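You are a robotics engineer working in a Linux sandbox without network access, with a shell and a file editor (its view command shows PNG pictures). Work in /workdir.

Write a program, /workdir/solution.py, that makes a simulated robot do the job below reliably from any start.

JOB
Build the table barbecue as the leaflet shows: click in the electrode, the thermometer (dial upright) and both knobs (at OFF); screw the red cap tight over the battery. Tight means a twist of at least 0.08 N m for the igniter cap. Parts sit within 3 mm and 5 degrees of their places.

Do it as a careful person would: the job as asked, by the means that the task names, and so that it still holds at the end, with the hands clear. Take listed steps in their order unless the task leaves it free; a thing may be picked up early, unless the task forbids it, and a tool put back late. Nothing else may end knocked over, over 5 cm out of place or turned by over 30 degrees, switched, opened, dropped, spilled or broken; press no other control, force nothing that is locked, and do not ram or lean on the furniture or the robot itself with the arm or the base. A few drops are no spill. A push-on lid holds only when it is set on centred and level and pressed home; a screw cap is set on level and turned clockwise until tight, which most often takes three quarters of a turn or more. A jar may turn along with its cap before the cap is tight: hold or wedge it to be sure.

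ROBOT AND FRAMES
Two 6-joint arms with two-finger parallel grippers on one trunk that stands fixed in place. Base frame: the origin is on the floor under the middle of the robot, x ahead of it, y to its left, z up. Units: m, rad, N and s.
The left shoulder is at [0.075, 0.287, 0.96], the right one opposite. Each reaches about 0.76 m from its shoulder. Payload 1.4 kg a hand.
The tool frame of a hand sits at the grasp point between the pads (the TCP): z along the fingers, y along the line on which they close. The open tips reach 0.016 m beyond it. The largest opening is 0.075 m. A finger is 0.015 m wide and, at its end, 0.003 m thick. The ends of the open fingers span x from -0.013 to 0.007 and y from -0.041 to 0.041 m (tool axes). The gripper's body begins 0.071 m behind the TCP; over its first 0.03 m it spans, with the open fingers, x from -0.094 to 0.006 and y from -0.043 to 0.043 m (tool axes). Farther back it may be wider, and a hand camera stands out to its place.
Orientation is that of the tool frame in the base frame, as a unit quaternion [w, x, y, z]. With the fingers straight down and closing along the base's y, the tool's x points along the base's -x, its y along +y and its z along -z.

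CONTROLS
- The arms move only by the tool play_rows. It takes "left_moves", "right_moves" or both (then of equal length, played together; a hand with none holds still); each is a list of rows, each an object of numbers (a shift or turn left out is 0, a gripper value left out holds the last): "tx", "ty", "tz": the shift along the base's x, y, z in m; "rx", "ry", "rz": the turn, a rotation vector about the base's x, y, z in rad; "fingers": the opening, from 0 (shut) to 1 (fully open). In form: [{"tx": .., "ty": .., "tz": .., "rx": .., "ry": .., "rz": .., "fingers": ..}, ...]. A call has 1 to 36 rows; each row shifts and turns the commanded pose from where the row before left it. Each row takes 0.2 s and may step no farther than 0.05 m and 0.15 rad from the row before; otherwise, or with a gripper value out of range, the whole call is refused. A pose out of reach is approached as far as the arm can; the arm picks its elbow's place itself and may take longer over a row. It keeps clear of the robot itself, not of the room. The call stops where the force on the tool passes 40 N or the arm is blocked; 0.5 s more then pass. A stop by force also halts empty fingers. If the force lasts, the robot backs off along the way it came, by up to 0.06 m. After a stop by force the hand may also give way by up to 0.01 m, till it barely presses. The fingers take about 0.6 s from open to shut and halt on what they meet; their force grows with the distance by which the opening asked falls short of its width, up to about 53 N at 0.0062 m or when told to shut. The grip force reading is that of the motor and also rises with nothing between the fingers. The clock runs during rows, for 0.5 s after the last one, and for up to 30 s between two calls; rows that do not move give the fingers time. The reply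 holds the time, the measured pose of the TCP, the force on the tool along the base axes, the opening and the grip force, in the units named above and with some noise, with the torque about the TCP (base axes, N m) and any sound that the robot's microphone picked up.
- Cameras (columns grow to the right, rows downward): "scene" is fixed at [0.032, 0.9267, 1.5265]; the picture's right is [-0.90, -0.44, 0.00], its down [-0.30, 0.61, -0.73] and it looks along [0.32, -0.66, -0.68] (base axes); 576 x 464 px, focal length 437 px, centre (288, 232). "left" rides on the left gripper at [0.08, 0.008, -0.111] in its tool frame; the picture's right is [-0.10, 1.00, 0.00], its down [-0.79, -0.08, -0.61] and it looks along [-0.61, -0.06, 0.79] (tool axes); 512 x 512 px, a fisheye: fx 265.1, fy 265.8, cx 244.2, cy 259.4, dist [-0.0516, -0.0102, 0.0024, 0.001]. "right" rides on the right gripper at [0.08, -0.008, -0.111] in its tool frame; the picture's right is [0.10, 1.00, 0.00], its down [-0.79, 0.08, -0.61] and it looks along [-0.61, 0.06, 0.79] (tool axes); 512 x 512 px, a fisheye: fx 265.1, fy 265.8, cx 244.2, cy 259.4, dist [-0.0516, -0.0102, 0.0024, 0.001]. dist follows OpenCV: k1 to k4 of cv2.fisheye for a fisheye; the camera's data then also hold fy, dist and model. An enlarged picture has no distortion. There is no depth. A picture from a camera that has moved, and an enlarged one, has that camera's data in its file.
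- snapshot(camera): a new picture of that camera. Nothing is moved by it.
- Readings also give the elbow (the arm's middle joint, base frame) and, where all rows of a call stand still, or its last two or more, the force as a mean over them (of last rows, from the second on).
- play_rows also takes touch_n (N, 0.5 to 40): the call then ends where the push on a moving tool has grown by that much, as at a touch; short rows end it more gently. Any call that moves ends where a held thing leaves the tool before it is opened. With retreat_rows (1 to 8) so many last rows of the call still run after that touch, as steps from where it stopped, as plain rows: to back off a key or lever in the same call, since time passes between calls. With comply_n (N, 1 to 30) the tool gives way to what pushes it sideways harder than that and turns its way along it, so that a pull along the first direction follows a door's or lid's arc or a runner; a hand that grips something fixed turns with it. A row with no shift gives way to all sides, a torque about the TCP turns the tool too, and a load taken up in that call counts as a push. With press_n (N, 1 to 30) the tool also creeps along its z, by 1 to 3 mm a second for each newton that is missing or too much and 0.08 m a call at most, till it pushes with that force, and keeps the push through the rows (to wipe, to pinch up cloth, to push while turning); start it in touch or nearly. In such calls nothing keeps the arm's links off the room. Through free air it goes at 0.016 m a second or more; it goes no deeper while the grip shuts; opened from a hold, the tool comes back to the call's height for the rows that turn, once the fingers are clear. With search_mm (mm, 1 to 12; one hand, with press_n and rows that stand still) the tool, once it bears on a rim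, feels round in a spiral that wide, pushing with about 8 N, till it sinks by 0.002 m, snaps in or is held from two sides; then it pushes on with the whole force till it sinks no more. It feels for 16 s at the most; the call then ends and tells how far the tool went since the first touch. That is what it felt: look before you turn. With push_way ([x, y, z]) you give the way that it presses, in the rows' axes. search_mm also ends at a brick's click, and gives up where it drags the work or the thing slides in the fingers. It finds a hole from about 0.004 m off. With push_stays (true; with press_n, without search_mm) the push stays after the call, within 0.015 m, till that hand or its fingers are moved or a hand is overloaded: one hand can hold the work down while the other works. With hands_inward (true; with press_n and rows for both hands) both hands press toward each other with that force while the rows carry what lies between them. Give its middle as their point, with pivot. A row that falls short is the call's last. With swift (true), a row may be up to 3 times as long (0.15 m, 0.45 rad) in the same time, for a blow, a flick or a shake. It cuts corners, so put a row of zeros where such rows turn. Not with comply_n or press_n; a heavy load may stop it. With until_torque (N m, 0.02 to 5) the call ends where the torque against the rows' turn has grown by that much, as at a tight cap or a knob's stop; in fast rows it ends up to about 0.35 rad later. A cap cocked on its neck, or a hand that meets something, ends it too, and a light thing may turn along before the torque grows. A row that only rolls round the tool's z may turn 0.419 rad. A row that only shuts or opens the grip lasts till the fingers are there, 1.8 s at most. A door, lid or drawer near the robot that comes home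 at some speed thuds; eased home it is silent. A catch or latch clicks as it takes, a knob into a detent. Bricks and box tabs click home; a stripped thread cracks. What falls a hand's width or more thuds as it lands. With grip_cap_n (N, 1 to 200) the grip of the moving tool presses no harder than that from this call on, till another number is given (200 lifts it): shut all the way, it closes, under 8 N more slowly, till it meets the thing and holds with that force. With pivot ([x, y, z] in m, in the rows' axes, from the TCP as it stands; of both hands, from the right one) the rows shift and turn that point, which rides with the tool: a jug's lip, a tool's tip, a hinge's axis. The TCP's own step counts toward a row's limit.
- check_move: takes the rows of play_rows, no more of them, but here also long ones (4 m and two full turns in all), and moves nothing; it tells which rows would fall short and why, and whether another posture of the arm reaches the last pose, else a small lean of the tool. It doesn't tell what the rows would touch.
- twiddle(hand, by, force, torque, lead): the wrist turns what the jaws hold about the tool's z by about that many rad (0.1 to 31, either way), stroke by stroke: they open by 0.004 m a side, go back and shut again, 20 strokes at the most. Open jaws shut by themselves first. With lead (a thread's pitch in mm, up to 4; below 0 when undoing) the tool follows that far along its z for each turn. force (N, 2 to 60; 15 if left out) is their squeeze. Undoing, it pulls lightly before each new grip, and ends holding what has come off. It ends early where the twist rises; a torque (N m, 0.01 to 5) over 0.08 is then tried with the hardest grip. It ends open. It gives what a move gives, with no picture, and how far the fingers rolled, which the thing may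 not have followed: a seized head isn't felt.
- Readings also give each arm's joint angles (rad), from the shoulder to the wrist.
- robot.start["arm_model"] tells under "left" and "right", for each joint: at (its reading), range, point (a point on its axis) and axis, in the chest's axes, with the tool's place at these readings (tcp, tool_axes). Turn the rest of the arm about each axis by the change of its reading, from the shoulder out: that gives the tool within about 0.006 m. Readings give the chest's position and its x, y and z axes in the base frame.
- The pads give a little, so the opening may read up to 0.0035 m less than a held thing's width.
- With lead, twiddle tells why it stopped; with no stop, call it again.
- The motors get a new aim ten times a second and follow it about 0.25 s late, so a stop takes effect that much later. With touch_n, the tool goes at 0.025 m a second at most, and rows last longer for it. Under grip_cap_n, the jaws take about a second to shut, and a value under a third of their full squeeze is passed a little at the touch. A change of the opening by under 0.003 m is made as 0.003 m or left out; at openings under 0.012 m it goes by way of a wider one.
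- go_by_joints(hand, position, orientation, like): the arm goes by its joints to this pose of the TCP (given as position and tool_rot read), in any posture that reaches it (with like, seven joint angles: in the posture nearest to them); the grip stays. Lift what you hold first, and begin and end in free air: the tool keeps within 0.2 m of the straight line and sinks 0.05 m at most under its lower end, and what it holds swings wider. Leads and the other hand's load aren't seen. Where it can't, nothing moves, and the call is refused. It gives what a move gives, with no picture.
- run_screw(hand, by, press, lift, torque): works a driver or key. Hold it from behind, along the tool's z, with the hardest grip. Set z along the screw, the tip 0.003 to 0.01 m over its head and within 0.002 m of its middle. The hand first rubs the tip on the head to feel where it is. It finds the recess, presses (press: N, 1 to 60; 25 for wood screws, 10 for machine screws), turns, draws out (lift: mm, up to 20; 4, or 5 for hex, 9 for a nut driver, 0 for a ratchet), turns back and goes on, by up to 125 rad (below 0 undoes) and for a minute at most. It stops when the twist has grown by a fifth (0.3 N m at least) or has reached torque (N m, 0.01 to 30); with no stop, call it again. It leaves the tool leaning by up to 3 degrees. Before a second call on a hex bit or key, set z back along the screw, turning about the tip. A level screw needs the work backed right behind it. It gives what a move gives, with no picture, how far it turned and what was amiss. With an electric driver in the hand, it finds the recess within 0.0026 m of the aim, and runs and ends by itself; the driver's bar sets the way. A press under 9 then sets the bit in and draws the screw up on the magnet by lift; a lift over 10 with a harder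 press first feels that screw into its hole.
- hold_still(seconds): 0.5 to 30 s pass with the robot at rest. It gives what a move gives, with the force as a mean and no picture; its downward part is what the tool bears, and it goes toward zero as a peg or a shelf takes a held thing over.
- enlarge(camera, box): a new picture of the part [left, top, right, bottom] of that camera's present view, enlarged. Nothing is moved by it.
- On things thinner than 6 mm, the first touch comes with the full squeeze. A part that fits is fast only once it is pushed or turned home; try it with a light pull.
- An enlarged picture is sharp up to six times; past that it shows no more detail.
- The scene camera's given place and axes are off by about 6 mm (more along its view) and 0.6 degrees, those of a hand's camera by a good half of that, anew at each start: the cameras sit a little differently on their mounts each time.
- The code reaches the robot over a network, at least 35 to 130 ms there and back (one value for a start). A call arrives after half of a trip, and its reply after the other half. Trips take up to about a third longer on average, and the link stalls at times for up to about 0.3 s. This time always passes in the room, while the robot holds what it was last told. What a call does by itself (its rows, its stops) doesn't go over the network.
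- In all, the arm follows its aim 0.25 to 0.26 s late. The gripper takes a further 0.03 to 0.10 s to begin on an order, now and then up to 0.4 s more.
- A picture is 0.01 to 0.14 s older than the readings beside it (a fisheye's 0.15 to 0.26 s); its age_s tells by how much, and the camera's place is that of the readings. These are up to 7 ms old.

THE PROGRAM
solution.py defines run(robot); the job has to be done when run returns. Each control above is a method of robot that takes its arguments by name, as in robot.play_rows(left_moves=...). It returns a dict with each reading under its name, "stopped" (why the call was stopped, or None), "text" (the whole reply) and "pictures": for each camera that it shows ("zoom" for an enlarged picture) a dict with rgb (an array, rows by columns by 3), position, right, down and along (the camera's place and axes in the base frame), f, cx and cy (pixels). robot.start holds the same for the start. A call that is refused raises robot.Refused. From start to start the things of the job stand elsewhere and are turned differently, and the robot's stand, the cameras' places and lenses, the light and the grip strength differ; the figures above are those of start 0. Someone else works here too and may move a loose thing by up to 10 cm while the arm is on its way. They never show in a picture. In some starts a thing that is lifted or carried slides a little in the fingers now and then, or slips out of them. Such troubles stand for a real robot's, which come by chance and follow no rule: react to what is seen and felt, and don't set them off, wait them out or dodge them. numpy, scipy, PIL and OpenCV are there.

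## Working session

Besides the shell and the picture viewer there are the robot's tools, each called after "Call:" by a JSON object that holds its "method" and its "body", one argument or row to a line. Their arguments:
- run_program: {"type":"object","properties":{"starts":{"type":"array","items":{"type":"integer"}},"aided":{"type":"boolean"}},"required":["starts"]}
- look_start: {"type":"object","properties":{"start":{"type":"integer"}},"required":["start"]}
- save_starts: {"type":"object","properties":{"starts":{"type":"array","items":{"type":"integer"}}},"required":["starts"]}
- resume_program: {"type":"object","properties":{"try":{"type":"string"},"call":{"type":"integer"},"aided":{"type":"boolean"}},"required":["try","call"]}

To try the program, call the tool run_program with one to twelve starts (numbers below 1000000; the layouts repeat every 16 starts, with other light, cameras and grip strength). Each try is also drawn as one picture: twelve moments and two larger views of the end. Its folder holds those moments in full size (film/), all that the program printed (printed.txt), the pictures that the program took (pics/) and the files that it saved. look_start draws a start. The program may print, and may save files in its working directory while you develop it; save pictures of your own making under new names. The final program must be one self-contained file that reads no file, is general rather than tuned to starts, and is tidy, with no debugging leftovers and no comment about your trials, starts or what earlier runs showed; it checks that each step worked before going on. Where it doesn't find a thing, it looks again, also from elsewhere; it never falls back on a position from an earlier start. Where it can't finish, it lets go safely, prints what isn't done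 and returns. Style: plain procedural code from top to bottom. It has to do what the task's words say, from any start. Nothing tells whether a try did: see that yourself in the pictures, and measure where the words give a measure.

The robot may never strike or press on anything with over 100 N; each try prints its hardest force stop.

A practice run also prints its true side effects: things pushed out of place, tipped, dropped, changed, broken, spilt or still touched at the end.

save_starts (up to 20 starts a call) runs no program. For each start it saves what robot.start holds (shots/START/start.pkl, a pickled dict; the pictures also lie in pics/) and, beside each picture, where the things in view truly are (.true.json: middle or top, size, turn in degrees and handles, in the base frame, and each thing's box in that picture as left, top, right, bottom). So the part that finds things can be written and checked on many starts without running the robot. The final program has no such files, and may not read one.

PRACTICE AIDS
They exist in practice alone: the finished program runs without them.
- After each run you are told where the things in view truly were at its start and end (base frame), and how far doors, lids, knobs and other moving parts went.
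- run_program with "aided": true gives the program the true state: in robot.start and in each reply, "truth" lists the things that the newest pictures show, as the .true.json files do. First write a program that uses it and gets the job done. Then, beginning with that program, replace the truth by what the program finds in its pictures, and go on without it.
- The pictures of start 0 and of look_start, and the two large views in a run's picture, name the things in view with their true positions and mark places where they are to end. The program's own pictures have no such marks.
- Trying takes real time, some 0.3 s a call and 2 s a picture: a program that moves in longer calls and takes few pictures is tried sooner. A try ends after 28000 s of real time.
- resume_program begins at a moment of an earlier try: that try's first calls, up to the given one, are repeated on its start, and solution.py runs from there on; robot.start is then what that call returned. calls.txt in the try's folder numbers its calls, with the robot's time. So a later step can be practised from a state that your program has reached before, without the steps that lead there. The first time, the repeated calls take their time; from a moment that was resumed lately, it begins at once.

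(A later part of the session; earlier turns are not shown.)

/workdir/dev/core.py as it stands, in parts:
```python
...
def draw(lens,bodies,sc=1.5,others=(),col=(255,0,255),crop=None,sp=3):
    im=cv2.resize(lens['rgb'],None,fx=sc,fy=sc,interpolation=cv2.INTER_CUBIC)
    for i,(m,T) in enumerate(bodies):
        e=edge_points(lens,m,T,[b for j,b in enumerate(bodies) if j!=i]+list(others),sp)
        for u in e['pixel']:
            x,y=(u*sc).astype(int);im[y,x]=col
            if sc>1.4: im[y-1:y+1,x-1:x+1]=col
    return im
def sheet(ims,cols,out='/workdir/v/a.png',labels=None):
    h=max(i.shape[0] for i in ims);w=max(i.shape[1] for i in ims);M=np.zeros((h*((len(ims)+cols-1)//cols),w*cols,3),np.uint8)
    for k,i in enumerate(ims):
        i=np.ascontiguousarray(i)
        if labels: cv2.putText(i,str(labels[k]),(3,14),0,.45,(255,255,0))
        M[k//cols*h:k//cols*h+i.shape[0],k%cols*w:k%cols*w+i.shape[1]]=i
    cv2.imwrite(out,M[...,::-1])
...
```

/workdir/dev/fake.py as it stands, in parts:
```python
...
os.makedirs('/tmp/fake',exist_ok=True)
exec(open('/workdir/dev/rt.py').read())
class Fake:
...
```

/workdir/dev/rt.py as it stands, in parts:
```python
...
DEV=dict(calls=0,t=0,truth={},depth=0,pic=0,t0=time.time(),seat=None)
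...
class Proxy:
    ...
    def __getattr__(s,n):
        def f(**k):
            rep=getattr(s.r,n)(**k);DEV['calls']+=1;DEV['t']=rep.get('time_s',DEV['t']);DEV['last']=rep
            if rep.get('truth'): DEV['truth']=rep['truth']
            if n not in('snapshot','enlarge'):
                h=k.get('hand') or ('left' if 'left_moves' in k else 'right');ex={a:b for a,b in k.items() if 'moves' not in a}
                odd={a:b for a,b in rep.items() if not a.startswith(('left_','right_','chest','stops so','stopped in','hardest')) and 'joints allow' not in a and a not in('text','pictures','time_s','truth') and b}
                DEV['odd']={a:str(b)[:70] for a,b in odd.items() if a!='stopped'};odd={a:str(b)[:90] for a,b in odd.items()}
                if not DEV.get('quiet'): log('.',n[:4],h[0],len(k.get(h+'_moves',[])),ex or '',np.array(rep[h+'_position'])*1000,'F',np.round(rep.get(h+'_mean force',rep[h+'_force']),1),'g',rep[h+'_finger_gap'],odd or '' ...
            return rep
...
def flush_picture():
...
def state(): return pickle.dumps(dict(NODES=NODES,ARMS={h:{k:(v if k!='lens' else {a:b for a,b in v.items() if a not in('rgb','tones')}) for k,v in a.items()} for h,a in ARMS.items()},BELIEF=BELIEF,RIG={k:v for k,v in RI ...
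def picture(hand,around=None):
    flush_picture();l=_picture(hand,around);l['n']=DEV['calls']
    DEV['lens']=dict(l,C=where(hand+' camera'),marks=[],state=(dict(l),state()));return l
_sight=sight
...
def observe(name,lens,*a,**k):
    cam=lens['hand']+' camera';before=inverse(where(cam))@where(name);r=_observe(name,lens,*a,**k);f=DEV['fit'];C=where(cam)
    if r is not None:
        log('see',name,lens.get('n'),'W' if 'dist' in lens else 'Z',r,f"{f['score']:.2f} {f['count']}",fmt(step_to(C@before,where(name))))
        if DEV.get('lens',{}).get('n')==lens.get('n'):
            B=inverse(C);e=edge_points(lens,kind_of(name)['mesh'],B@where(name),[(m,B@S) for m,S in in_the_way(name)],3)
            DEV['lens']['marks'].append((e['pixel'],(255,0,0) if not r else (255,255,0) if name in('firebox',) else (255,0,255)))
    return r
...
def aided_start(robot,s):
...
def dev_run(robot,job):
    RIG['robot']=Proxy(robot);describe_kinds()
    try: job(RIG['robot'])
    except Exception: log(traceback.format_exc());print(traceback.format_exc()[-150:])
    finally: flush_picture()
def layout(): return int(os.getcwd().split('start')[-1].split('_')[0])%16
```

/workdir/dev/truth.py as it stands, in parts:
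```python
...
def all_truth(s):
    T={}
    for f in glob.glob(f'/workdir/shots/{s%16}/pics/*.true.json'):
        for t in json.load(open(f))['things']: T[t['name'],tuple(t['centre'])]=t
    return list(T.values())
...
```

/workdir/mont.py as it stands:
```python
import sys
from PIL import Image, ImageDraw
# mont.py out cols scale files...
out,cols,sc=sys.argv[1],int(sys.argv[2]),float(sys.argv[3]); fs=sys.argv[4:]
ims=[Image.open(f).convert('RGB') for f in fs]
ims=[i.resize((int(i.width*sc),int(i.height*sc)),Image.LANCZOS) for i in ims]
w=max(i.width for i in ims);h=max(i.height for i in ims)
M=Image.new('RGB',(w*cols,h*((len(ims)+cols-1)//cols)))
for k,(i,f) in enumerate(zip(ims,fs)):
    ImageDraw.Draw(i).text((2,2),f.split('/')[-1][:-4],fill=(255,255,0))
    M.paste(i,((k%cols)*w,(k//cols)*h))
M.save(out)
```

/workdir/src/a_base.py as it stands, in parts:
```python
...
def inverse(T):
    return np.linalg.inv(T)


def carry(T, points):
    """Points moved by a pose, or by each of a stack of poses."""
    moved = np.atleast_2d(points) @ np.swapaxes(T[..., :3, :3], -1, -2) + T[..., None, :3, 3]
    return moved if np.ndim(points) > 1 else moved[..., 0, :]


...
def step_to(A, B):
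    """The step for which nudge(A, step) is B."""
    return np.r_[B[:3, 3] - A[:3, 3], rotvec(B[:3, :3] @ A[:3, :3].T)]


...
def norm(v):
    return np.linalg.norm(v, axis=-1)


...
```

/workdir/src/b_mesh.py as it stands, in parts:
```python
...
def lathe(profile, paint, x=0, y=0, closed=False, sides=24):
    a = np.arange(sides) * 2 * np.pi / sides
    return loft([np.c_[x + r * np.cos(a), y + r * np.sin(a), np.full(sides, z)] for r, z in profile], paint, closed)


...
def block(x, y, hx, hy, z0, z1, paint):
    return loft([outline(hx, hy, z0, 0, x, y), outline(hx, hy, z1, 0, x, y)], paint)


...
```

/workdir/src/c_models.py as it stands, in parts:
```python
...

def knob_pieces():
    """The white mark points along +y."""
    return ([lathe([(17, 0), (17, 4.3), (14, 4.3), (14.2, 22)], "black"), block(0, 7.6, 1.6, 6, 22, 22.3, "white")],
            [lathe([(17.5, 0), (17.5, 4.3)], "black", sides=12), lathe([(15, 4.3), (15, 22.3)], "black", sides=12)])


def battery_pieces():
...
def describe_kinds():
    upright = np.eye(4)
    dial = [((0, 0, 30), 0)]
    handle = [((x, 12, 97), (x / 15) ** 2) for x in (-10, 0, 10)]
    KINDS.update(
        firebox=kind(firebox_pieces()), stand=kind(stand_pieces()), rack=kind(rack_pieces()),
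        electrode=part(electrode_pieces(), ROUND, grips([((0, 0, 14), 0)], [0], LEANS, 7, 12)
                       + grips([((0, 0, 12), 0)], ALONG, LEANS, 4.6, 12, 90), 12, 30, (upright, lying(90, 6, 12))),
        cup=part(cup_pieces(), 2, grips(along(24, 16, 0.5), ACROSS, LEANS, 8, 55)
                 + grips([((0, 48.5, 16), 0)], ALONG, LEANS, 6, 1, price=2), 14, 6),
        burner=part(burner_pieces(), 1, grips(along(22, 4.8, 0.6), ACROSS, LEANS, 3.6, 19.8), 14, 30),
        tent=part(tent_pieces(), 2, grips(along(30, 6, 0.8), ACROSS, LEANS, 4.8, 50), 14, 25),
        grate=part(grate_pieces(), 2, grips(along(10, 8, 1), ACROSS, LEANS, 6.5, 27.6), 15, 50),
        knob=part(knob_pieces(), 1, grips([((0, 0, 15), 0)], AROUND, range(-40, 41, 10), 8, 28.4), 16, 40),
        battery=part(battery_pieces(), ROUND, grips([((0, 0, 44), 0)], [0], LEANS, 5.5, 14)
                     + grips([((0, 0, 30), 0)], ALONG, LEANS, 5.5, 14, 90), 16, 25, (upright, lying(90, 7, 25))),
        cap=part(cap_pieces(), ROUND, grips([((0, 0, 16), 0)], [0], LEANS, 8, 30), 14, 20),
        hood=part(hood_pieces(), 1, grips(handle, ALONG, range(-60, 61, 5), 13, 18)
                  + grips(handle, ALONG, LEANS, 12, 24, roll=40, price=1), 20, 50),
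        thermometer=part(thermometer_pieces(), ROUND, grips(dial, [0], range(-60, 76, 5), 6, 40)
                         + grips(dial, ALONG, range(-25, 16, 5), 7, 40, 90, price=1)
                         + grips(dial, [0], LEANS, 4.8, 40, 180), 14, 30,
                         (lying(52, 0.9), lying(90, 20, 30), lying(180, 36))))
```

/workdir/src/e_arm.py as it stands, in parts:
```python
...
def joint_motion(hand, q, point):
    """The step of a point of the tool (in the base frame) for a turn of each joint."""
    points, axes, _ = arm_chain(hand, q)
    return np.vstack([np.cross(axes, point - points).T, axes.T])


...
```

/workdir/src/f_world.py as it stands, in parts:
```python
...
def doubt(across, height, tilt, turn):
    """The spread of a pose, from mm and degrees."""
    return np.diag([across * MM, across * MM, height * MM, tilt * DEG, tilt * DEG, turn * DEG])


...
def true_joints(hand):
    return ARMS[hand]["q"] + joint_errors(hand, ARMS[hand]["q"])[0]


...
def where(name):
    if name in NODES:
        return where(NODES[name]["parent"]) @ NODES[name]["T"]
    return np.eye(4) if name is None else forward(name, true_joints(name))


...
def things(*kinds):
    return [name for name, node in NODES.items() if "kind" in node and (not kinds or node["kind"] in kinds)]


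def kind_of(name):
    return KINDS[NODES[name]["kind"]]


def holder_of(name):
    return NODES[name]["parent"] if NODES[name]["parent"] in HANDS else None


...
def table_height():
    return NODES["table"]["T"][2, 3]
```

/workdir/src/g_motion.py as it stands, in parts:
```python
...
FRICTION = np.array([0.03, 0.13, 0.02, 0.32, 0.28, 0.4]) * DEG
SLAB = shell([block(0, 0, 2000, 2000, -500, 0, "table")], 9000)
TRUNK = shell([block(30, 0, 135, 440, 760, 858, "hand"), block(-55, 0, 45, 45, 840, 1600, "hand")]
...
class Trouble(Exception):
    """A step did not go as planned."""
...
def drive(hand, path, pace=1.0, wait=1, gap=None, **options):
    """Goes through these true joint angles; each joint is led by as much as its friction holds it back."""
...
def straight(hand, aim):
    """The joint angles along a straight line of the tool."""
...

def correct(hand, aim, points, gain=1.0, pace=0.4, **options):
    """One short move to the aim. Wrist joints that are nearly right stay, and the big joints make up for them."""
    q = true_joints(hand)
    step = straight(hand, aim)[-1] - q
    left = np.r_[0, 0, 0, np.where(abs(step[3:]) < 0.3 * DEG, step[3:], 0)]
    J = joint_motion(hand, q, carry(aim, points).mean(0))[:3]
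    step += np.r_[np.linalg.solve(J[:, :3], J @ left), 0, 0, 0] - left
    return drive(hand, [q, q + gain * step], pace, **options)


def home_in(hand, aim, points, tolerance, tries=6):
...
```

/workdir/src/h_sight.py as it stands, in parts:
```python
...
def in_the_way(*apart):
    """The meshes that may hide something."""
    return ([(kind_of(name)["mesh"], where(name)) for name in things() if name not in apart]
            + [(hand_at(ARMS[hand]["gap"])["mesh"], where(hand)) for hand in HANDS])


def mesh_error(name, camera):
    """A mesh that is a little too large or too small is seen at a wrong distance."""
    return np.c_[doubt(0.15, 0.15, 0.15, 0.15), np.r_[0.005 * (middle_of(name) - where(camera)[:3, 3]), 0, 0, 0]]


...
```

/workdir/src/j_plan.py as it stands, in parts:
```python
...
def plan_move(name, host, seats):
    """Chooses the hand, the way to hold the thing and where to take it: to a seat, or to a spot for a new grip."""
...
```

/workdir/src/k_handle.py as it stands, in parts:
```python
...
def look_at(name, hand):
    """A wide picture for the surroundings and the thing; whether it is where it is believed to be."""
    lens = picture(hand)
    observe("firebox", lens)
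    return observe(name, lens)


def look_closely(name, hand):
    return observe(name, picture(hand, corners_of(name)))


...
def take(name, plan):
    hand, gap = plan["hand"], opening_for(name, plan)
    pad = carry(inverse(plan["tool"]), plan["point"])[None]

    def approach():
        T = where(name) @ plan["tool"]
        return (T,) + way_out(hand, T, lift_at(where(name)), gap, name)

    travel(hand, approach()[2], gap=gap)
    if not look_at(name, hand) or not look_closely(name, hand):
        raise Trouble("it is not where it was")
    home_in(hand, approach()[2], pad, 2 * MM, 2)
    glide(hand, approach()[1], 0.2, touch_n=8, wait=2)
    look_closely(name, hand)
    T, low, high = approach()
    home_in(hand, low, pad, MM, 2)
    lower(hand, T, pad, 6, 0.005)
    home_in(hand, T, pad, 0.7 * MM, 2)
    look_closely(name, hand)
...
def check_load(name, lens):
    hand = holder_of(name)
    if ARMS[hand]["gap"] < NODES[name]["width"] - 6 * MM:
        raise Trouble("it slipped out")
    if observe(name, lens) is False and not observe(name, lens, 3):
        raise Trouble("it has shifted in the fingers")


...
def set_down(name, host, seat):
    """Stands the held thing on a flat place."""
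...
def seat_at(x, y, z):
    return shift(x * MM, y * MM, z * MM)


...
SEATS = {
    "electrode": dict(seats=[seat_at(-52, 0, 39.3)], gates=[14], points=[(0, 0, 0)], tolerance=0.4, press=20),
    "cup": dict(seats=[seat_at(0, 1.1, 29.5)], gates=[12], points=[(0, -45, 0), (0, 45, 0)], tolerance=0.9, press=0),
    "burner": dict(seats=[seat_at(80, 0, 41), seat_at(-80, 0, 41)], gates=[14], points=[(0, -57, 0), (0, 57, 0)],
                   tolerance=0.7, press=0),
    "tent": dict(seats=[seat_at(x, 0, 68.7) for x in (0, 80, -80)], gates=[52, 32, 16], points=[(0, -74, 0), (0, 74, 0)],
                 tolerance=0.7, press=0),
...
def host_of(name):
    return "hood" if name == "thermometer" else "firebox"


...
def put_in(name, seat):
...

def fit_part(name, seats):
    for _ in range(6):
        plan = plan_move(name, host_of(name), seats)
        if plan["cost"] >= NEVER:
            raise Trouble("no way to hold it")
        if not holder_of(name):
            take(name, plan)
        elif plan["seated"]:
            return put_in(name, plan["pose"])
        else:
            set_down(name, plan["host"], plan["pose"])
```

```bash
cd /workdir && ./lg 026_start12 15 | head -30; echo; ./lg 026_start6 22 | grep -v ' see firebox' | head -90
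```

```text
 15 37 . play r 9 [384.6 128.4 943.2] F [-2.2 -3.4 -1.1] g 0.0749 
 16 37 see firebox 16 W True 0.66 821 -11.7 -24.4 -18.5 |-1.6 5.4 -1.5
 16 37 see grate 1 16 W True 0.61 409 0.2 -0.0 -0.7 |-0.1 -0.0 -0.1
 16 37 see grate 2 16 W True 0.66 263 -0.1 -0.7 -0.1 |0.1 -0.2 0.1
 16 37 see hood 16 W True 0.53 101 -1.7 -6.2 -1.8 |-0.2 0.3 -1.6
 16 37 see cap 16 W True 0.75 68 0.6 -1.3 -1.1 |0.1 -0.2 -0.3
 16 37 see tent 1 16 W True 0.87 93 -0.1 1.0 -0.6 |0.0 -0.0 0.1
 16 37 fingers right 0.7338068605396564
 16 37 TRAVEL right [296. 51. 956.] tilt 11
 17 41 . play r 7 [297.3 33.6 949.6] F [1.3 1.1 -1.3] g 0.0749 
 18 41 see firebox 18 W True 0.68 548 -1.7 -0.4 -1.1 |-0.0 0.3 -0.2
 18 41 see grate 1 18 W True 0.63 102 1.5 0.6 0.0 |0.0 0.0 -0.3
 18 41 see grate 2 18 W True 0.59 189 -0.1 -0.7 -0.6 |-0.0 -0.1 0.1
 18 41 see hood 18 W True 0.53 48 -0.4 3.2 -0.2 |-0.0 0.0 -0.0
 18 41 see cap 18 W True 0.74 58 -1.2 -0.8 0.2 |-0.0 -0.1 -0.2
 18 41 see knob 1 18 W True 0.71 130 -1.1 3.0 1.0 |-0.1 0.1 -3.1
 18 41 see cup 18 W True 0.72 359 -2.5 -0.1 -0.0 |0.0 -0.0 -0.1
 18 41 see tent 1 18 W True 0.73 212 -0.4 0.5 -1.0 |0.1 0.1 -0.0
 18 41 see tent 2 18 W True 0.82 169 0.2 1.4 -0.9 |0.1 0.0 0.0
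 18 41 see tent 3 18 W True 0.79 210 0.3 0.3 -0.2 |0.0 -0.0 -0.0
 18 41 fingers right 0.602889856614001
 18 41 TRAVEL right [454. -25. 950.] tilt 23
 19 43 . play r 6 [450.9 -36.4 946.3] F [-3.1 -1.9 -1.6] g 0.0749 
 20 43 see firebox 20 W True 0.66 736 -0.7 1.2 1.5 |0.2 0.1 -0.0
 20 43 see grate 1 20 W True 0.57 407 -0.6 -0.2 0.1 |0.0 -0.0 0.1
 20 43 see grate 2 20 W True 0.56 213 -0.9 -1.1 -0.1 |0.0 -0.2 0.3
 20 43 see hood 20 W True 0.49 94 0.6 0.2 -0.8 |-0.1 0.1 0.6
 20 43 see cup 20 W True 0.71 312 0.9 1.7 -0.6 |0.0 -0.0 -0.5
 20 43 see tent 1 20 W True 0.76 230 -0.4 -0.4 -0.3 |0.0 0.1 -0.2
 20 43 see tent 2 20 W True 0.77 226 -0.1 -0.1 -0.1 |0.0 0.0 -0.1

 22 51 . play r 9 [269.5 -158.8 856.5] F [1.9 -0.1 -0.1] g 0.075 
 23 54 . play r 10 [233.9 -476.4 875.] F [2.1 -2. 0.1] g 0.075 
 24 58 . play l 17 [422.9 42.9 896.5] F [-2. 0.9 0.2] g 0.057 
 25 59 . play l 4 [418.8 46.4 782.2] F [0.5 -0.8 0.6] g 0.057 
 26 59 see tent 1 26 W True 0.82 160 -0.1 -1.0 0.7 |-0.2 -0.0 0.1
 27 59 see tent 1 27 Z True 0.83 160 -0.8 0.8 0.1 |0.0 0.2 0.0
 28 61 > tip [-0.8 0.7 -1.4] rot [0.2 0.4 0.2] z 786.3 F [-1.2 0.5 -0.7] 
 28 61 home 4.8 -> 1.2 -0.7 0.7 -1.4 |0.2 0.4 0.2
 29 63 . play l 5 {'touch_n': 8} [423.5 60.8 770.] F [2.6 -1.7 -0.9] g 0.057 
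 30 63 see tent 1 30 Z True 0.84 157 0.7 -0.9 1.8 |-0.2 -0.1 0.1
 30 63 home 0.6 -> 0.6 0.3 -0.2 -1.3 |0.1 -0.1 -0.4
 31 65 > tip [0.1 -0.2 2.] rot [-0.1 -0.3 -0.3] z 764.9 F [0.5 0.5 1.2] 
 32 67 > tip [0.3 -0.3 1.4] rot [-0.1 -0.3 -0.3] z 759.1 F [0.4 0.5 1.1] 
 32 67 home 0.6 -> 0.6 0.2 -0.3 1.4 |-0.1 -0.3 -0.3
 33 67 see tent 1 33 Z True 0.82 155 -0.8 0.3 -0.2 |0.0 0.1 0.0
 34 68 . play l 2 {'grip_cap_n': 25} [424.9 59.7 759.1] F [-2.9 1.5 1.3] g 0.0496 
 35 70 . play l 4 [422. 61.3 769.3] F [1.2 -0.5 -1.8] g 0.0496 
 36 72 . play l 5 [426.3 41.1 791.1] F [-3.1 1.8 0.2] g 0.0496 
 37 72 see tent 1 37 Z True 0.75 151 -0.3 -0.0 0.2 |-0.3 0.1 0.3
 37 72 held 2.7 -0.0 0.2 |0.3 0.5 -0.3
 37 72 SAVE took tent 1 real 45
 37 72 PUT_IN tent 1
 37 72 TRAVEL left [440. 253. 888.] tilt 1
 38 74 . play l 6 [426.7 42.1 897.7] F [0. -0.4 -1.4] g 0.0496 
 39 76 . play l 10 [440.3 252. 898.9] F [3.7 -1. -0.3] g 0.0496 
 40 77 . play l 2 [440.6 252.4 887.6] F [1.3 -0.5 -0.5] g 0.0496 
 40 77 LOOK_AT_SEAT 
 41 77 see tent 1 41 W True 0.75 149 -0.2 0.0 0.0 |0.2 0.1 -0.0
 41 77 SEAT tent 1 believed -1.4 -0.3 60.6 |0.3 0.5 0.2 true [-2.6 0.4 59.3] tilt 0 yaw 0
 42 79 . play l 3 {'touch_n': 6} [441.5 252. 879.2] F [-0.6 -0.3 0.8] g 0.0496 
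 42 79 LOOK_AT_SEAT 
 43 79 see tent 1 43 W True 0.78 149 -0.1 0.0 0.0 |0.1 0.0 0.0
 43 79 SEAT tent 1 believed -0.9 0.8 52.3 |0.1 0.3 0.2 true [-1.7 1.5 52.3] tilt 0 yaw 0
 44 80 > tip [-0.1 0.7 -0.6] rot [-0. 0.1 0.1] z 878.1 F [-1.2 -0.6 -0.2] 
 45 81 > tip [-0.4 -0.2 -0.3] rot [-0. 0.1 0.1] z 878.4 F [-1. 0.3 -0.5] 
 45 81 home 1.4 -> 0.6 -0.4 -0.2 -0.3 |-0.0 0.1 0.1
 45 81 LOOK_AT_SEAT 
 46 81 see tent 1 46 W True 0.79 149 -0.1 0.0 0.0 |0.0 -0.0 -0.0
 46 81 SEAT tent 1 believed 0.1 -0.0 51.4 |-0.2 -0.0 0.1 true [-0.6 0.5 51.3] tilt 0 yaw 0
 47 84 . play l 6 {'touch_n': 6} [441.6 251. 860.4] F [-0.1 -0.2 0.1] g 0.0496 
 47 84 LOOK_AT_SEAT 
 48 84 see tent 1 48 W True 0.80 149 -0.0 0.0 0.1 |0.0 -0.1 0.0
 48 84 SEAT tent 1 believed 0.2 1.1 33.2 |0.1 0.0 0.1 true [-0.7 1.5 33.3] tilt 0 yaw 0
 49 85 > tip [-0.5 0.5 -1.1] rot [-0.1 -0. 0.1] z 857.6 F [1.5 -0.1 0.9] 
 50 86 > tip [-0.3 -0.5 -0.6] rot [0. -0. 0.] z 858.1 F [-1.5 0.9 -1.1] 
 50 86 home 1.2 -> 0.6 -0.3 -0.5 -0.6 |0.0 -0.0 0.0
 50 86 LOOK_AT_SEAT 
 51 86 see tent 1 51 W True 0.81 150 -0.0 0.0 0.1 |0.0 -0.1 0.0
 51 86 SEAT tent 1 believed 0.3 0.4 31.4 |0.1 0.1 0.0 true [-0.7 1.5 30.3] tilt 0 yaw 0
 52 88 . play l 4 {'touch_n': 6} [441.1 251.6 844.3] F [-0. 0.3 0.1] g 0.0496 
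 52 88 LOOK_AT_SEAT 
 53 88 see tent 1 53 W True 0.78 149 -0.0 0.0 0.0 |0.1 -0.0 -0.0
 53 88 SEAT tent 1 believed -0.0 0.3 17.4 |-0.1 -0.0 -0.1 true [-0.6 0.5 17.3] tilt 0 yaw 0
 54 90 > tip [-0.8 1.1 -0.3] rot [-0.1 0.1 -0.1] z 840.5 F [-0.6 -0.7 1.] 
 55 91 > tip [0.1 -1. -0.2] rot [-0.2 0.1 -0.1] z 837.4 F [-1.8 0.1 0.1] 
 56 93 > tip [0.6 0. 0.6] rot [-0.2 -0.1 -0.] z 835.0 F [-0.2 1.1 0.9] 
 57 94 > tip [0. 0.5 0.] rot [-0.2 -0.1 -0.] z 831.2 F [-0.7 0.2 0.6] 
 58 95 > stopped in row 4 (left hand): the force tip [-0.2 0.3 2.3] rot [-0.1 0. -0.] z 830.3 F [0.3 -0.1 2.4] 
 58 95 LOOK_AT_SEAT 
 59 95 see tent 1 59 W True 0.76 149 -0.0 0.0 0.0 |0.0 0.0 -0.0
 59 95 SEAT tent 1 believed 0.2 -0.2 3.4 |-0.1 -0.1 -0.1 true [-0.6 0.5 3.3] tilt 0 yaw 0
 59 95 LET_GO tent 1
 60 97 . play l 2 {'grip_cap_n': 200} [440.8 251.8 830.7] F [-0.4 0.1 0.5] g 0.0556 
 61 99 . play l 5 [439.4 251.3 840.4] F [0.3 -0.2 -1.5] g 0.0556 
 62 102 . play l 12 [440.8 251.9 887.3] F [0.2 0. -1.4] g 0.0556 
 63 102 see tent 1 63 W True 0.85 147 -0.3 0.3 0.8 |0.9 0.3 -0.1
 64 102 see tent 1 64 Z True 0.86 163 0.2 -0.0 0.1 |-0.2 -0.0 0.0
 64 102 SEAT tent 1 believed -0.1 -0.3 4.1 |-0.4 0.6 -0.2 true [-0.6 0.5 3.3] tilt 0 yaw 0
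 64 102 SAVE put tent 1 real 65
 64 102 TAKE tent 2 left cost 3.4
 64 102 TRAVEL left [459. -12. 789.] tilt 10
 65 104 . play l 2 [442.4 251.9 901.6] F [-0.6 0.1 -1.9] g 0.0636 
 66 106 . play l 8 [442.3 -5.4 906.1] F [-3. 2. -0.3] g 0.0636 
 67 108 . play l 5 [458.4 -16.6 794.] F [-0.6 0.7 1.4] g 0.0636 
 68 108 see tent 2 68 W True 0.85 172 1.4 0.4 0.4 |-0.1 -0.1 0.2
 69 108 see tent 2 69 Z True 0.88 172 -0.2 0.2 0.1 |-0.0 0.1 -0.0
 69 108 home 1.3 -> 1.3 0.5 -0.4 3.2 |0.2 -0.4 -0.3
 70 110 . play l 6 {'touch_n': 8} [458.9 -16. 773.5] F [-3.4 2.6 0.9] g 0.0636 
 71 110 see tent 2 71 Z True 0.86 181 -0.4 -0.7 0.2 |-0.1 0.1 -0.0
 72 111 > tip [2.1 -1.8 2.3] rot [-0.2 -0.4 -0.1] z 772.8 F [-4.4 2.6 0.1] 
 73 112 > tip [-1.5 1.5 -3.2] rot [0.3 0.2 -0.] z 767.4 F [2.9 -1.7 -0.5] 
 73 112 home 1.5 -> 2.4 -1.5 1.4 -3.2 |0.3 0.2 -0.0
 74 114 > tip [-0.5 -0.4 1.6] rot [0.1 -0.1 -0.] z 764.5 F [-4.4 1.9 1.3] 
 75 116 > tip [1. 0.1 1.5] rot [-0. -0.1 0.1] z 760.0 F [-1.2 0.9 1.7] 
 76 117 > tip [-0.7 0.4 -1.3] rot [0.2 0. 0.] z 757.3 F [3.2 -0.9 4.3] 
 77 118 > tip [3.4 -2.6 2.1] rot [-0.4 -0.7 0.1] z 760.6 F [-3. 2.8 -0.2] 
 77 118 home 1.2 -> 4.4 3.3 -2.5 2.1 |-0.4 -0.7 0.1
 78 118 see tent 2 78 Z True 0.85 187 -0.7 -1.0 0.2 |-0.2 0.1 -0.0
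 79 120 . play l 2 {'grip_cap_n': 25} [459.2 -18.2 760.4] F [2. -1.3 1.4] g 0.0496 
 80 121 . play l 4 [456.4 -15.8 768.7] F [0.8 -0.2 -2.2] g 0.0496 
```

```bash
cd /workdir && ./lg 026_start12 22 | grep -v ' see firebox' | head -14; ls runs/026_start12/ov | tail -3; python mont.py v/a.png 3 0.8 runs/026_start12/ov/0027.png runs/026_start6/ov/0063.png runs/026_start6/ov/0064.png
```

```text
 22 49 . play r 10 [211.4 -410.7 896.5] F [2.1 -0.8 0.1] g 0.0749 
 23 50 . play r 4 [244.4 -473.7 871.4] F [-0.8 1.9 0.5] g 0.0749 
 24 55 . play l 19 [277.3 -56.2 859.2] F [-0.9 1.6 0.] g 0.0439 
 25 56 . play l 3 [277.2 -57. 793.8] F [-0.7 -0.2 1.8] g 0.0439 
 26 56 see knob 1 26 W True 0.68 221 1.4 -1.1 4.4 |-0.5 -0.3 -1.0
 27 56 see knob 1 27 Z False 0.33 297 0.0 0.0 -0.0 |-0.0 0.0 0.0
 27 56 TROUBLE take it is not where it was
 27 56 Traceback (most recent call last):
 File "<string>", line 103, in dev_run
 File "solution.py", line 5, in job
 for n,seat in zip(things(k),SEATS[k]['seats']): fit_part(n,[seat])
 ~~~~~~~~^^^^^^^^^^
 File "/workdir/src/k_handle.py", line 201, in fit_part
 take(name, plan)
0026.png
0027.pkl
0027.png
```

View /workdir/v/a.png

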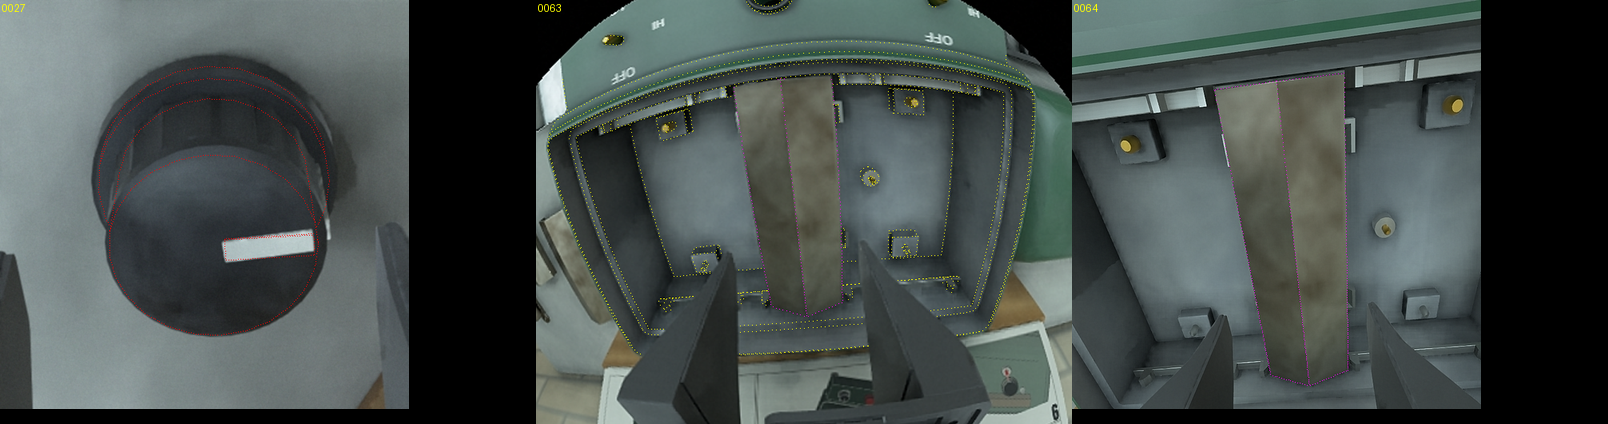

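```bash
cd /workdir && ./lg 026_start12 0 28| grep -E 'firebox|^ *[0-9]+ [0-9]+ (left|right)|fingers'; cat > /tmp/a.py <<'E'
exec(open('/workdir/dev/core.py').read());exec(open('/workdir/dev/truth.py').read())
describe_kinds()
for t in all_truth(12):
    if t['name'].split()[-1] in 'knob cap battery electrode thermometer': print({k:v for k,v in t.items() if k!='box'})
ims=[]
for n in (26,27):
    l,st=pickle.load(open(f'runs/026_start12/ov/00{n}.pkl','rb'))
    for k,v in pickle.loads(st).items(): globals()[k].update(v)
    C=where('left camera');print(C[:3,3],where('knob 1')[:3,3],table_height(),l['f'])
    for nm in ('knob 1','knob 2','electrode','cup','rack','tent 2','tent 3'):
        if nm not in NODES: continue
        r=fit([(l,C)],kind_of(nm)['mesh'],where(nm),doubt(5,8,.5,3),in_the_way(nm),5)
        if r['count']: print(n,nm,round(r['score'],2),r['count'],step_to(where(nm),r['T'])[:3]*1000,norm(r['T'][:3,3]-C[:3,3])/norm(where(nm)[:3,3]-C[:3,3]))
        if nm=='knob 1': ims.append(draw(l,[(kind_of(nm)['mesh'],inverse(C)@r['T'])],1.5))
sheet(ims,2)
E
python /tmp/a.py
```

```text
 0 0 fingers left 0.659286879478609
 0 0 fingers right 0.7381964326141115
 5 9 see firebox 5 W True 0.63 1032 -4.9 -5.4 0.4 |-1.7 1.1 1.0
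 5 9 fingers left 0.6368241091049914
 7 13 see firebox 7 W True 0.61 660 -0.3 -0.0 0.9 |-0.1 -0.1 0.1
 7 13 fingers left 0.6357635066706886
 9 18 see firebox 9 W True 0.61 453 2.1 0.7 0.7 |-0.1 -0.0 0.2
 9 18 fingers left 0.62308396141978
 11 23 see firebox 11 W True 0.58 978 0.6 3.2 0.8 |0.4 -0.0 -0.0
 11 23 fingers left 0.6586017792028636
 16 37 see firebox 16 W True 0.66 821 -11.7 -24.4 -18.5 |-1.6 5.4 -1.5
 16 37 fingers right 0.7338068605396564
 18 41 see firebox 18 W True 0.68 548 -1.7 -0.4 -1.1 |-0.0 0.3 -0.2
 18 41 fingers right 0.602889856614001
 20 43 see firebox 20 W True 0.66 736 -0.7 1.2 1.5 |0.2 0.1 -0.0
 20 43 fingers right 0.673633756287428
 20 43 left [0.2 -0.1 0. -1.1 1.9 -0.5 0. -0. 0.] 4.2 0.5 -2.0 |0.3 0.5 -0.3
 20 43 right [-0.1 0. -0.3 -4.1 1.8 -3.1 0. 0. 0.] 0.3 0.3 -0.1 |0.2 0.7 -0.0
{'name': 'igniter battery', 'centre': [0.689, -0.152, 0.765], 'size': [0.014, 0.014, 0.05], 'yaw': 146.0, 'tilt': 0, 'foot_top_z': [0.74, 0.79]}
{'name': 'spark electrode', 'centre': [0.353, -0.019, 0.746], 'size': [0.012, 0.012, 0.029], 'yaw': -79.0, 'tilt': 90, 'foot_top_z': [0.74, 0.752]}
{'name': 'burner knob', 'centre': [0.283, -0.062, 0.752], 'size': [0.036, 0.034, 0.024], 'yaw': -57.0, 'tilt': 0, 'foot_top_z': [0.74, 0.764]}
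{'name': 'burner knob', 'centre': [0.246, -0.144, 0.752], 'size': [0.036, 0.034, 0.024], 'yaw': -138.0, 'tilt': 0, 'foot_top_z': [0.74, 0.764]}
{'name': 'igniter cap', 'centre': [0.253, 0.156, 0.752], 'size': [0.03, 0.03, 0.024], 'yaw': 85.0, 'tilt': 0, 'foot_top_z': [0.74, 0.764]}
{'name': 'hood thermometer', 'centre': [0.338, -0.217, 0.758], 'size': [0.04, 0.04, 0.036], 'yaw': -65.0, 'tilt': 0, 'foot_top_z': [0.74, 0.776]}
[0.2452 0.015  0.9073] [ 0.2814 -0.0631  0.739 ] 0.7390337731851577 265.1
26 knob 1 0.69 224 [0.3549 1.2729 8.9041] 0.9557895657826362
26 knob 2 0.67 75 [-0.1408 -4.4604  1.4943] 1.0087895920306773
26 electrode 0.71 86 [-4.5039 -0.3984  8.8213] 0.949798093590393
26 cup 0.65 377 [ 3.5949 -0.4496 -3.0637] 1.0219508580915582
26 tent 2 0.73 179 [ 2.7817 -0.7667 -1.8267] 1.0111345605847888
26 tent 3 0.65 165 [ 0.7395 -0.6861  0.7477] 1.00129022440973
[0.2448 0.0147 0.9032] [ 0.2814 -0.0629  0.7387] 0.7386085975608504 1527.4
27 knob 1 0.53 295 [-2.0643  4.1908  7.3591] 0.9531939760399866
```

View /workdir/v/a.png

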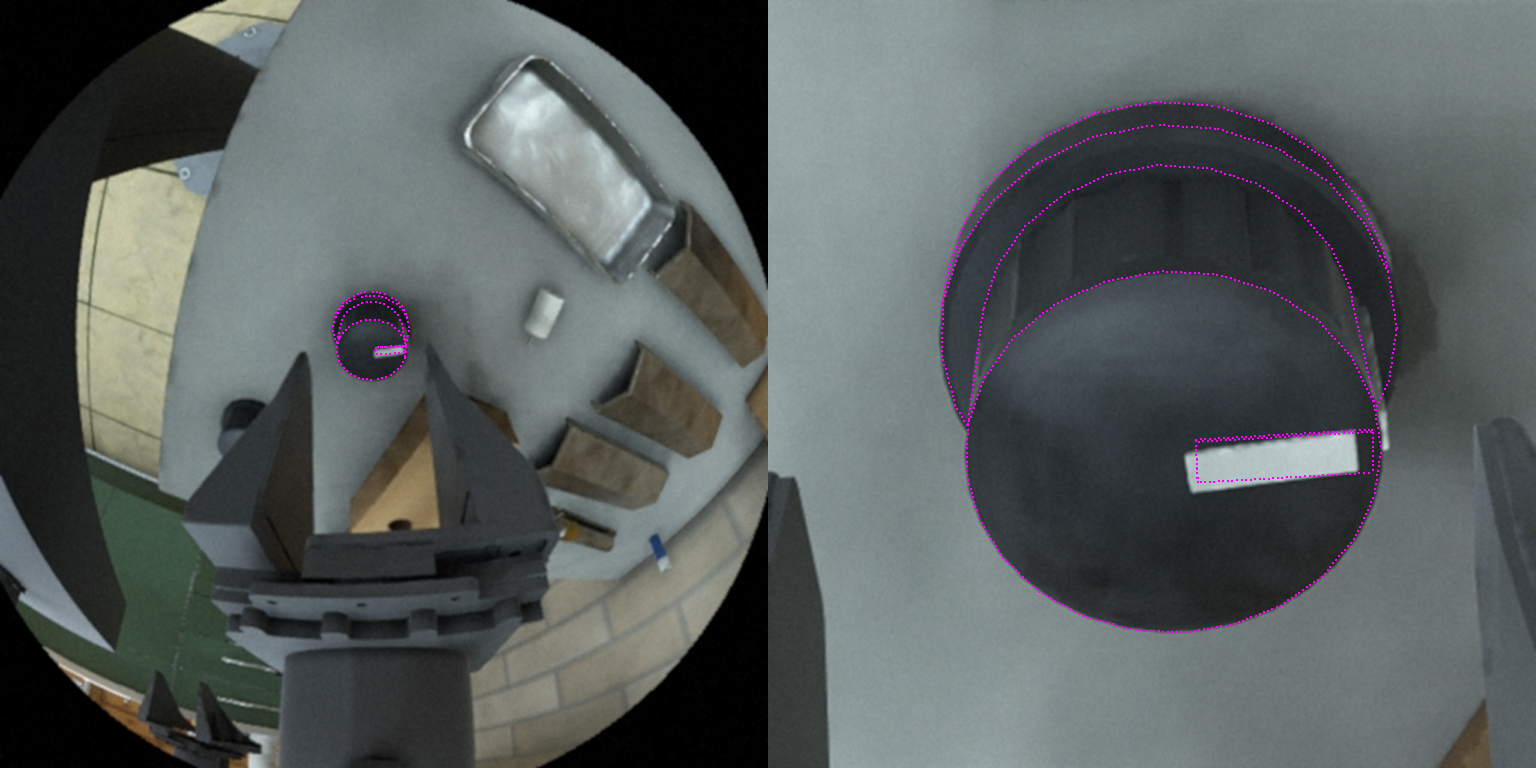

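```bash
cd /workdir && cat > dev/ed.py <<'E'
def sub(f,a,b):
    f='/workdir/'+f;s=open(f).read();assert s.count(a)==1,(f,a,s.count(a));open(f,'w').write(s.replace(a,b))
def redef(f,name,text):
    """replace a top-level def by new text"""
    import re
    f='/workdir/'+f;s=open(f).read();m=re.search(r'^def '+name+r'\(.*?(?=^\S|\Z)',s,re.S|re.M);assert m,name
    tail='\n\n\n' if m.end()<len(s) else '\n\n\n'
    open(f,'w').write(s[:m.start()]+(text.strip('\n')+tail if text.strip() else '')+s[m.end():])
E
python - <<'E'
exec(open('/workdir/dev/ed.py').read())
redef('src/g_motion.py','correct','''
def correct(hand, aim, points, gain=1.0, pace=0.4, **options):
    """One short move to the aim. A wrist joint turns back only if it is well off; the big joints make up for it."""
    q = true_joints(hand)
    step = straight(hand, aim)[-1] - q
    left = np.where((step * ARMS[hand]["lead"] > 0) | (abs(step) > WRIST_SLACK), 0, step)
    J = joint_motion(hand, q, carry(aim, points).mean(0))[:3]
    step += np.r_[np.linalg.solve(J[:, :3], J @ left), 0, 0, 0] - left
    return drive(hand, [q, q + gain * step], pace, **options)
''')
sub('src/g_motion.py','SLAB = shell','WRIST_SLACK = np.array([0, 0, 0, 1.1, 1.0, 0.35]) * DEG\nSLAB = shell')
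redef('src/c_models.py','knob_pieces','''
def knob_pieces():
    """The white mark points along +y."""
    return ([lathe([(18, 0), (18, 3.5), (14.8, 5.5), (15, 23.2)], "black"), block(0, 7.1, 1.6, 6.2, 23.2, 24.2, "white")],
            [lathe([(18.3, 0), (18.3, 5)], "black", sides=12), lathe([(15.5, 5), (15.5, 24)], "black", sides=12)])
''')
sub('src/c_models.py','range(-40, 41, 10), 8, 28.4)','range(-40, 41, 10), 8, 30)')
sub('src/h_sight.py','np.r_[0.005 *','np.r_[0.012 *')
sub('src/k_handle.py','seat_at(x, 0, 68.7)','seat_at(x, 0, 72)')
sub('src/k_handle.py','gates=[52, 32, 16]','gates=[49, 29, 13]')
sub('src/k_handle.py','''    if not look_at(name, hand) or not look_closely(name, hand):
        raise Trouble("it is not where it was")''','''    if not any([look_at(name, hand), look_closely(name, hand)]):
        raise Trouble("it is not where it was")''')
redef('src/k_handle.py','fit_part','''
def fit_part(name, seats):
    for _ in range(4):
        plan = plan_move(name, host_of(name), seats)
        if plan["cost"] >= NEVER:
            raise Trouble("no way to hold it")
        if not holder_of(name):
            take(name, plan)
        if plan["seated"]:
            return put_in(name, plan["pose"])
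        set_down(name, plan["host"], plan["pose"])
''')
sub('src/k_handle.py','''    if observe(name, lens) is False and not observe(name, lens, 3):
        raise Trouble("it has shifted in the fingers")''','''    if observe(name, lens) is False and not observe(name, lens, 3) and "dist" in lens:
        raise Trouble("it has shifted in the fingers")''')
sub('dev/rt.py',"            if rep.get('truth'): DEV['truth']=rep['truth']\n","            if rep.get('truth'): DEV['truth']=rep['truth']\n            DEV.setdefault('rec',[]).append((DEV['calls'],n,k,{a:b for a,b in rep.items() if a not in('pictures','truth')}))\n")
sub('dev/rt.py',"    finally: flush_picture()","    finally: flush_picture();pickle.dump(DEV.get('rec'),open('rec.pkl','wb'))")
sub('dev/rt.py',"print(traceback.format_exc()[-150:])","print(traceback.format_exc()[-60:])")
sub('dev/rt.py',"DEV['lens']=dict(l,C=where(hand+' camera'),marks=[],state=(dict(l),state()));return l","DEV['lens']=dict(l,C=where(hand+' camera'),marks=[],state=(dict(l,truth=DEV['truth']),state()));return l")
E
cat > solution.py <<'E'
exec(open('/workdir/dev/rt.py').read())
def job(robot):
    aided_start(robot,layout())
    for k in {12:('knob','battery','hood','thermometer'),6:('tent','grate','hood','thermometer')}[layout()]:
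        for n,seat in zip(things(k),SEATS[k]['seats']): fit_part(n,[seat])
def run(robot): dev_run(robot,job)
E
```

```text
(no output)
```

Call:
{"method": "run_program", "body": {
  "starts": [6,12],
  "aided": true
}}

```text
start 6: the program ran to its end; ended at 232 s after 181 calls; force stops 0; side effects: none; picture: runs/027_start6/film.png
truly, at the start (base frame, m): barbecue firebox middle [0.407, 0.254, 0.799], turned -93.0 degrees; foil grease cup middle [0.275, 0.046, 0.751], turned -91.0 degrees; burner tube middle [0.502, -0.158, 0.751], turned -83.0 degrees; burner tube middle [0.477, -0.216, 0.751], turned 89.0 degrees; flame tent middle [0.424, 0.066, 0.751], turned -93.0 degrees; flame tent middle [0.49, -0.011, 0.751], turned -89.0 degrees; flame tent middle [0.419, -0.092, 0.751], turned -84.0 degrees; half grate middle [0.257, 0.632, 0.747], turned -90.0 degrees; half grate middle [0.253, 0.483, 0.747], turned -90.0 degrees; igniter battery middle [0.244, -0.126, 0.765], turned 52.0 degrees; barbecue hood middle [0.445, 0.563, 0.793], turned -90.0 degrees; spark electrode middle [0.298, -0.041, 0.755], turned -88.0 degrees; burner knob middle [0.229, -0.045, 0.752], turned -112.0 degrees; burner knob middle [0.192, -0.163, 0.752], turned -11.0 degrees; igniter cap middle [0.186, -0.22, 0.752], turned 52.0 degrees; hood thermometer middle [0.304, -0.203, 0.752], turned -159.0 degrees
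truly, at the end (base frame, m): barbecue firebox middle [0.407, 0.254, 0.799], turned -93.0 degrees; burner tube middle [0.502, -0.158, 0.751], turned -83.0 degrees; burner tube middle [0.477, -0.216, 0.751], turned 89.0 degrees; flame tent middle [0.438, 0.253, 0.823], turned -94.0 degrees; flame tent middle [0.434, 0.173, 0.823], turned -93.0 degrees; flame tent middle [0.441, 0.332, 0.823], turned -93.0 degrees; half grate middle [0.257, 0.632, 0.747], turned -90.0 degrees; half grate middle [0.253, 0.483, 0.747], turned -90.0 degrees; igniter battery middle [0.244, -0.126, 0.765], turned 52.0 degrees; barbecue hood middle [0.457, 0.529, 0.793], turned -90.0 degrees; burner knob middle [0.229, -0.045, 0.752], turned -112.0 degrees; burner knob middle [0.192, -0.163, 0.752], turned -11.0 degrees; igniter cap middle [0.186, -0.22, 0.752], turned 52.0 degrees; hood thermometer middle [0.304, -0.203, 0.752], turned -159.0 degrees; parts block middle [0.3, -0.132, 0.754], turned -90.0 degrees
t where it was")
<run_path>.Trouble: it is not where it was

start 12: the program ran to its end; ended at 342 s after 285 calls; force stops 0; side effects: none; picture: runs/027_start12/film.png
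truly, at the start (base frame, m): barbecue firebox middle [0.416, 0.261, 0.799], turned -95.0 degrees; foil grease cup middle [0.326, 0.051, 0.751], turned -98.0 degrees; burner tube middle [0.535, -0.154, 0.751], turned -97.0 degrees; burner tube middle [0.482, -0.213, 0.751], turned 86.0 degrees; flame tent middle [0.47, 0.067, 0.751], turned -86.0 degrees; flame tent middle [0.497, -0.021, 0.751], turned -88.0 degrees; flame tent middle [0.49, -0.089, 0.751], turned -90.0 degrees; half grate middle [0.286, 0.632, 0.747], turned -91.0 degrees; half grate middle [0.303, 0.483, 0.747], turned -90.0 degrees; igniter battery middle [0.689, -0.152, 0.765], turned 146.0 degrees; barbecue hood middle [0.495, 0.563, 0.793], turned -90.0 degrees; spark electrode middle [0.353, -0.019, 0.746], turned -79.0 degrees; burner knob middle [0.283, -0.062, 0.752], turned -57.0 degrees; burner knob middle [0.246, -0.144, 0.752], turned -138.0 degrees; igniter cap middle [0.253, 0.156, 0.752], turned 85.0 degrees; hood thermometer middle [0.338, -0.217, 0.758], turned -65.0 degrees
truly, at the end (base frame, m): barbecue firebox middle [0.416, 0.261, 0.799], turned -95.0 degrees; foil grease cup middle [0.326, 0.051, 0.751], turned -98.0 degrees; burner tube middle [0.535, -0.154, 0.751], turned -97.0 degrees; burner tube middle [0.482, -0.213, 0.751], turned 86.0 degrees; flame tent middle [0.497, -0.021, 0.751], turned -88.0 degrees; flame tent middle [0.49, -0.089, 0.751], turned -90.0 degrees; half grate middle [0.286, 0.632, 0.747], turned -91.0 degrees; half grate middle [0.303, 0.483, 0.747], turned -90.0 degrees; igniter battery middle [0.34, 0.301, 0.842], turned 157.0 degrees; barbecue hood middle [0.448, 0.259, 0.901], turned -95.0 degrees; spark electrode middle [0.353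, -0.019, 0.746], turned -79.0 degrees; burner knob middle [0.335, 0.356, 0.855], turned -89.0 degrees; burner knob middle [0.318, 0.188, 0.847], turned -98.0 degrees; igniter cap middle [0.253, 0.156, 0.752], turned 85.0 degrees; hood thermometer middle [0.41, 0.262, 0.912], turned -63.0 degrees; leaflet middle [0.675, 0.253, 0.975], turned -90.0 degrees
```

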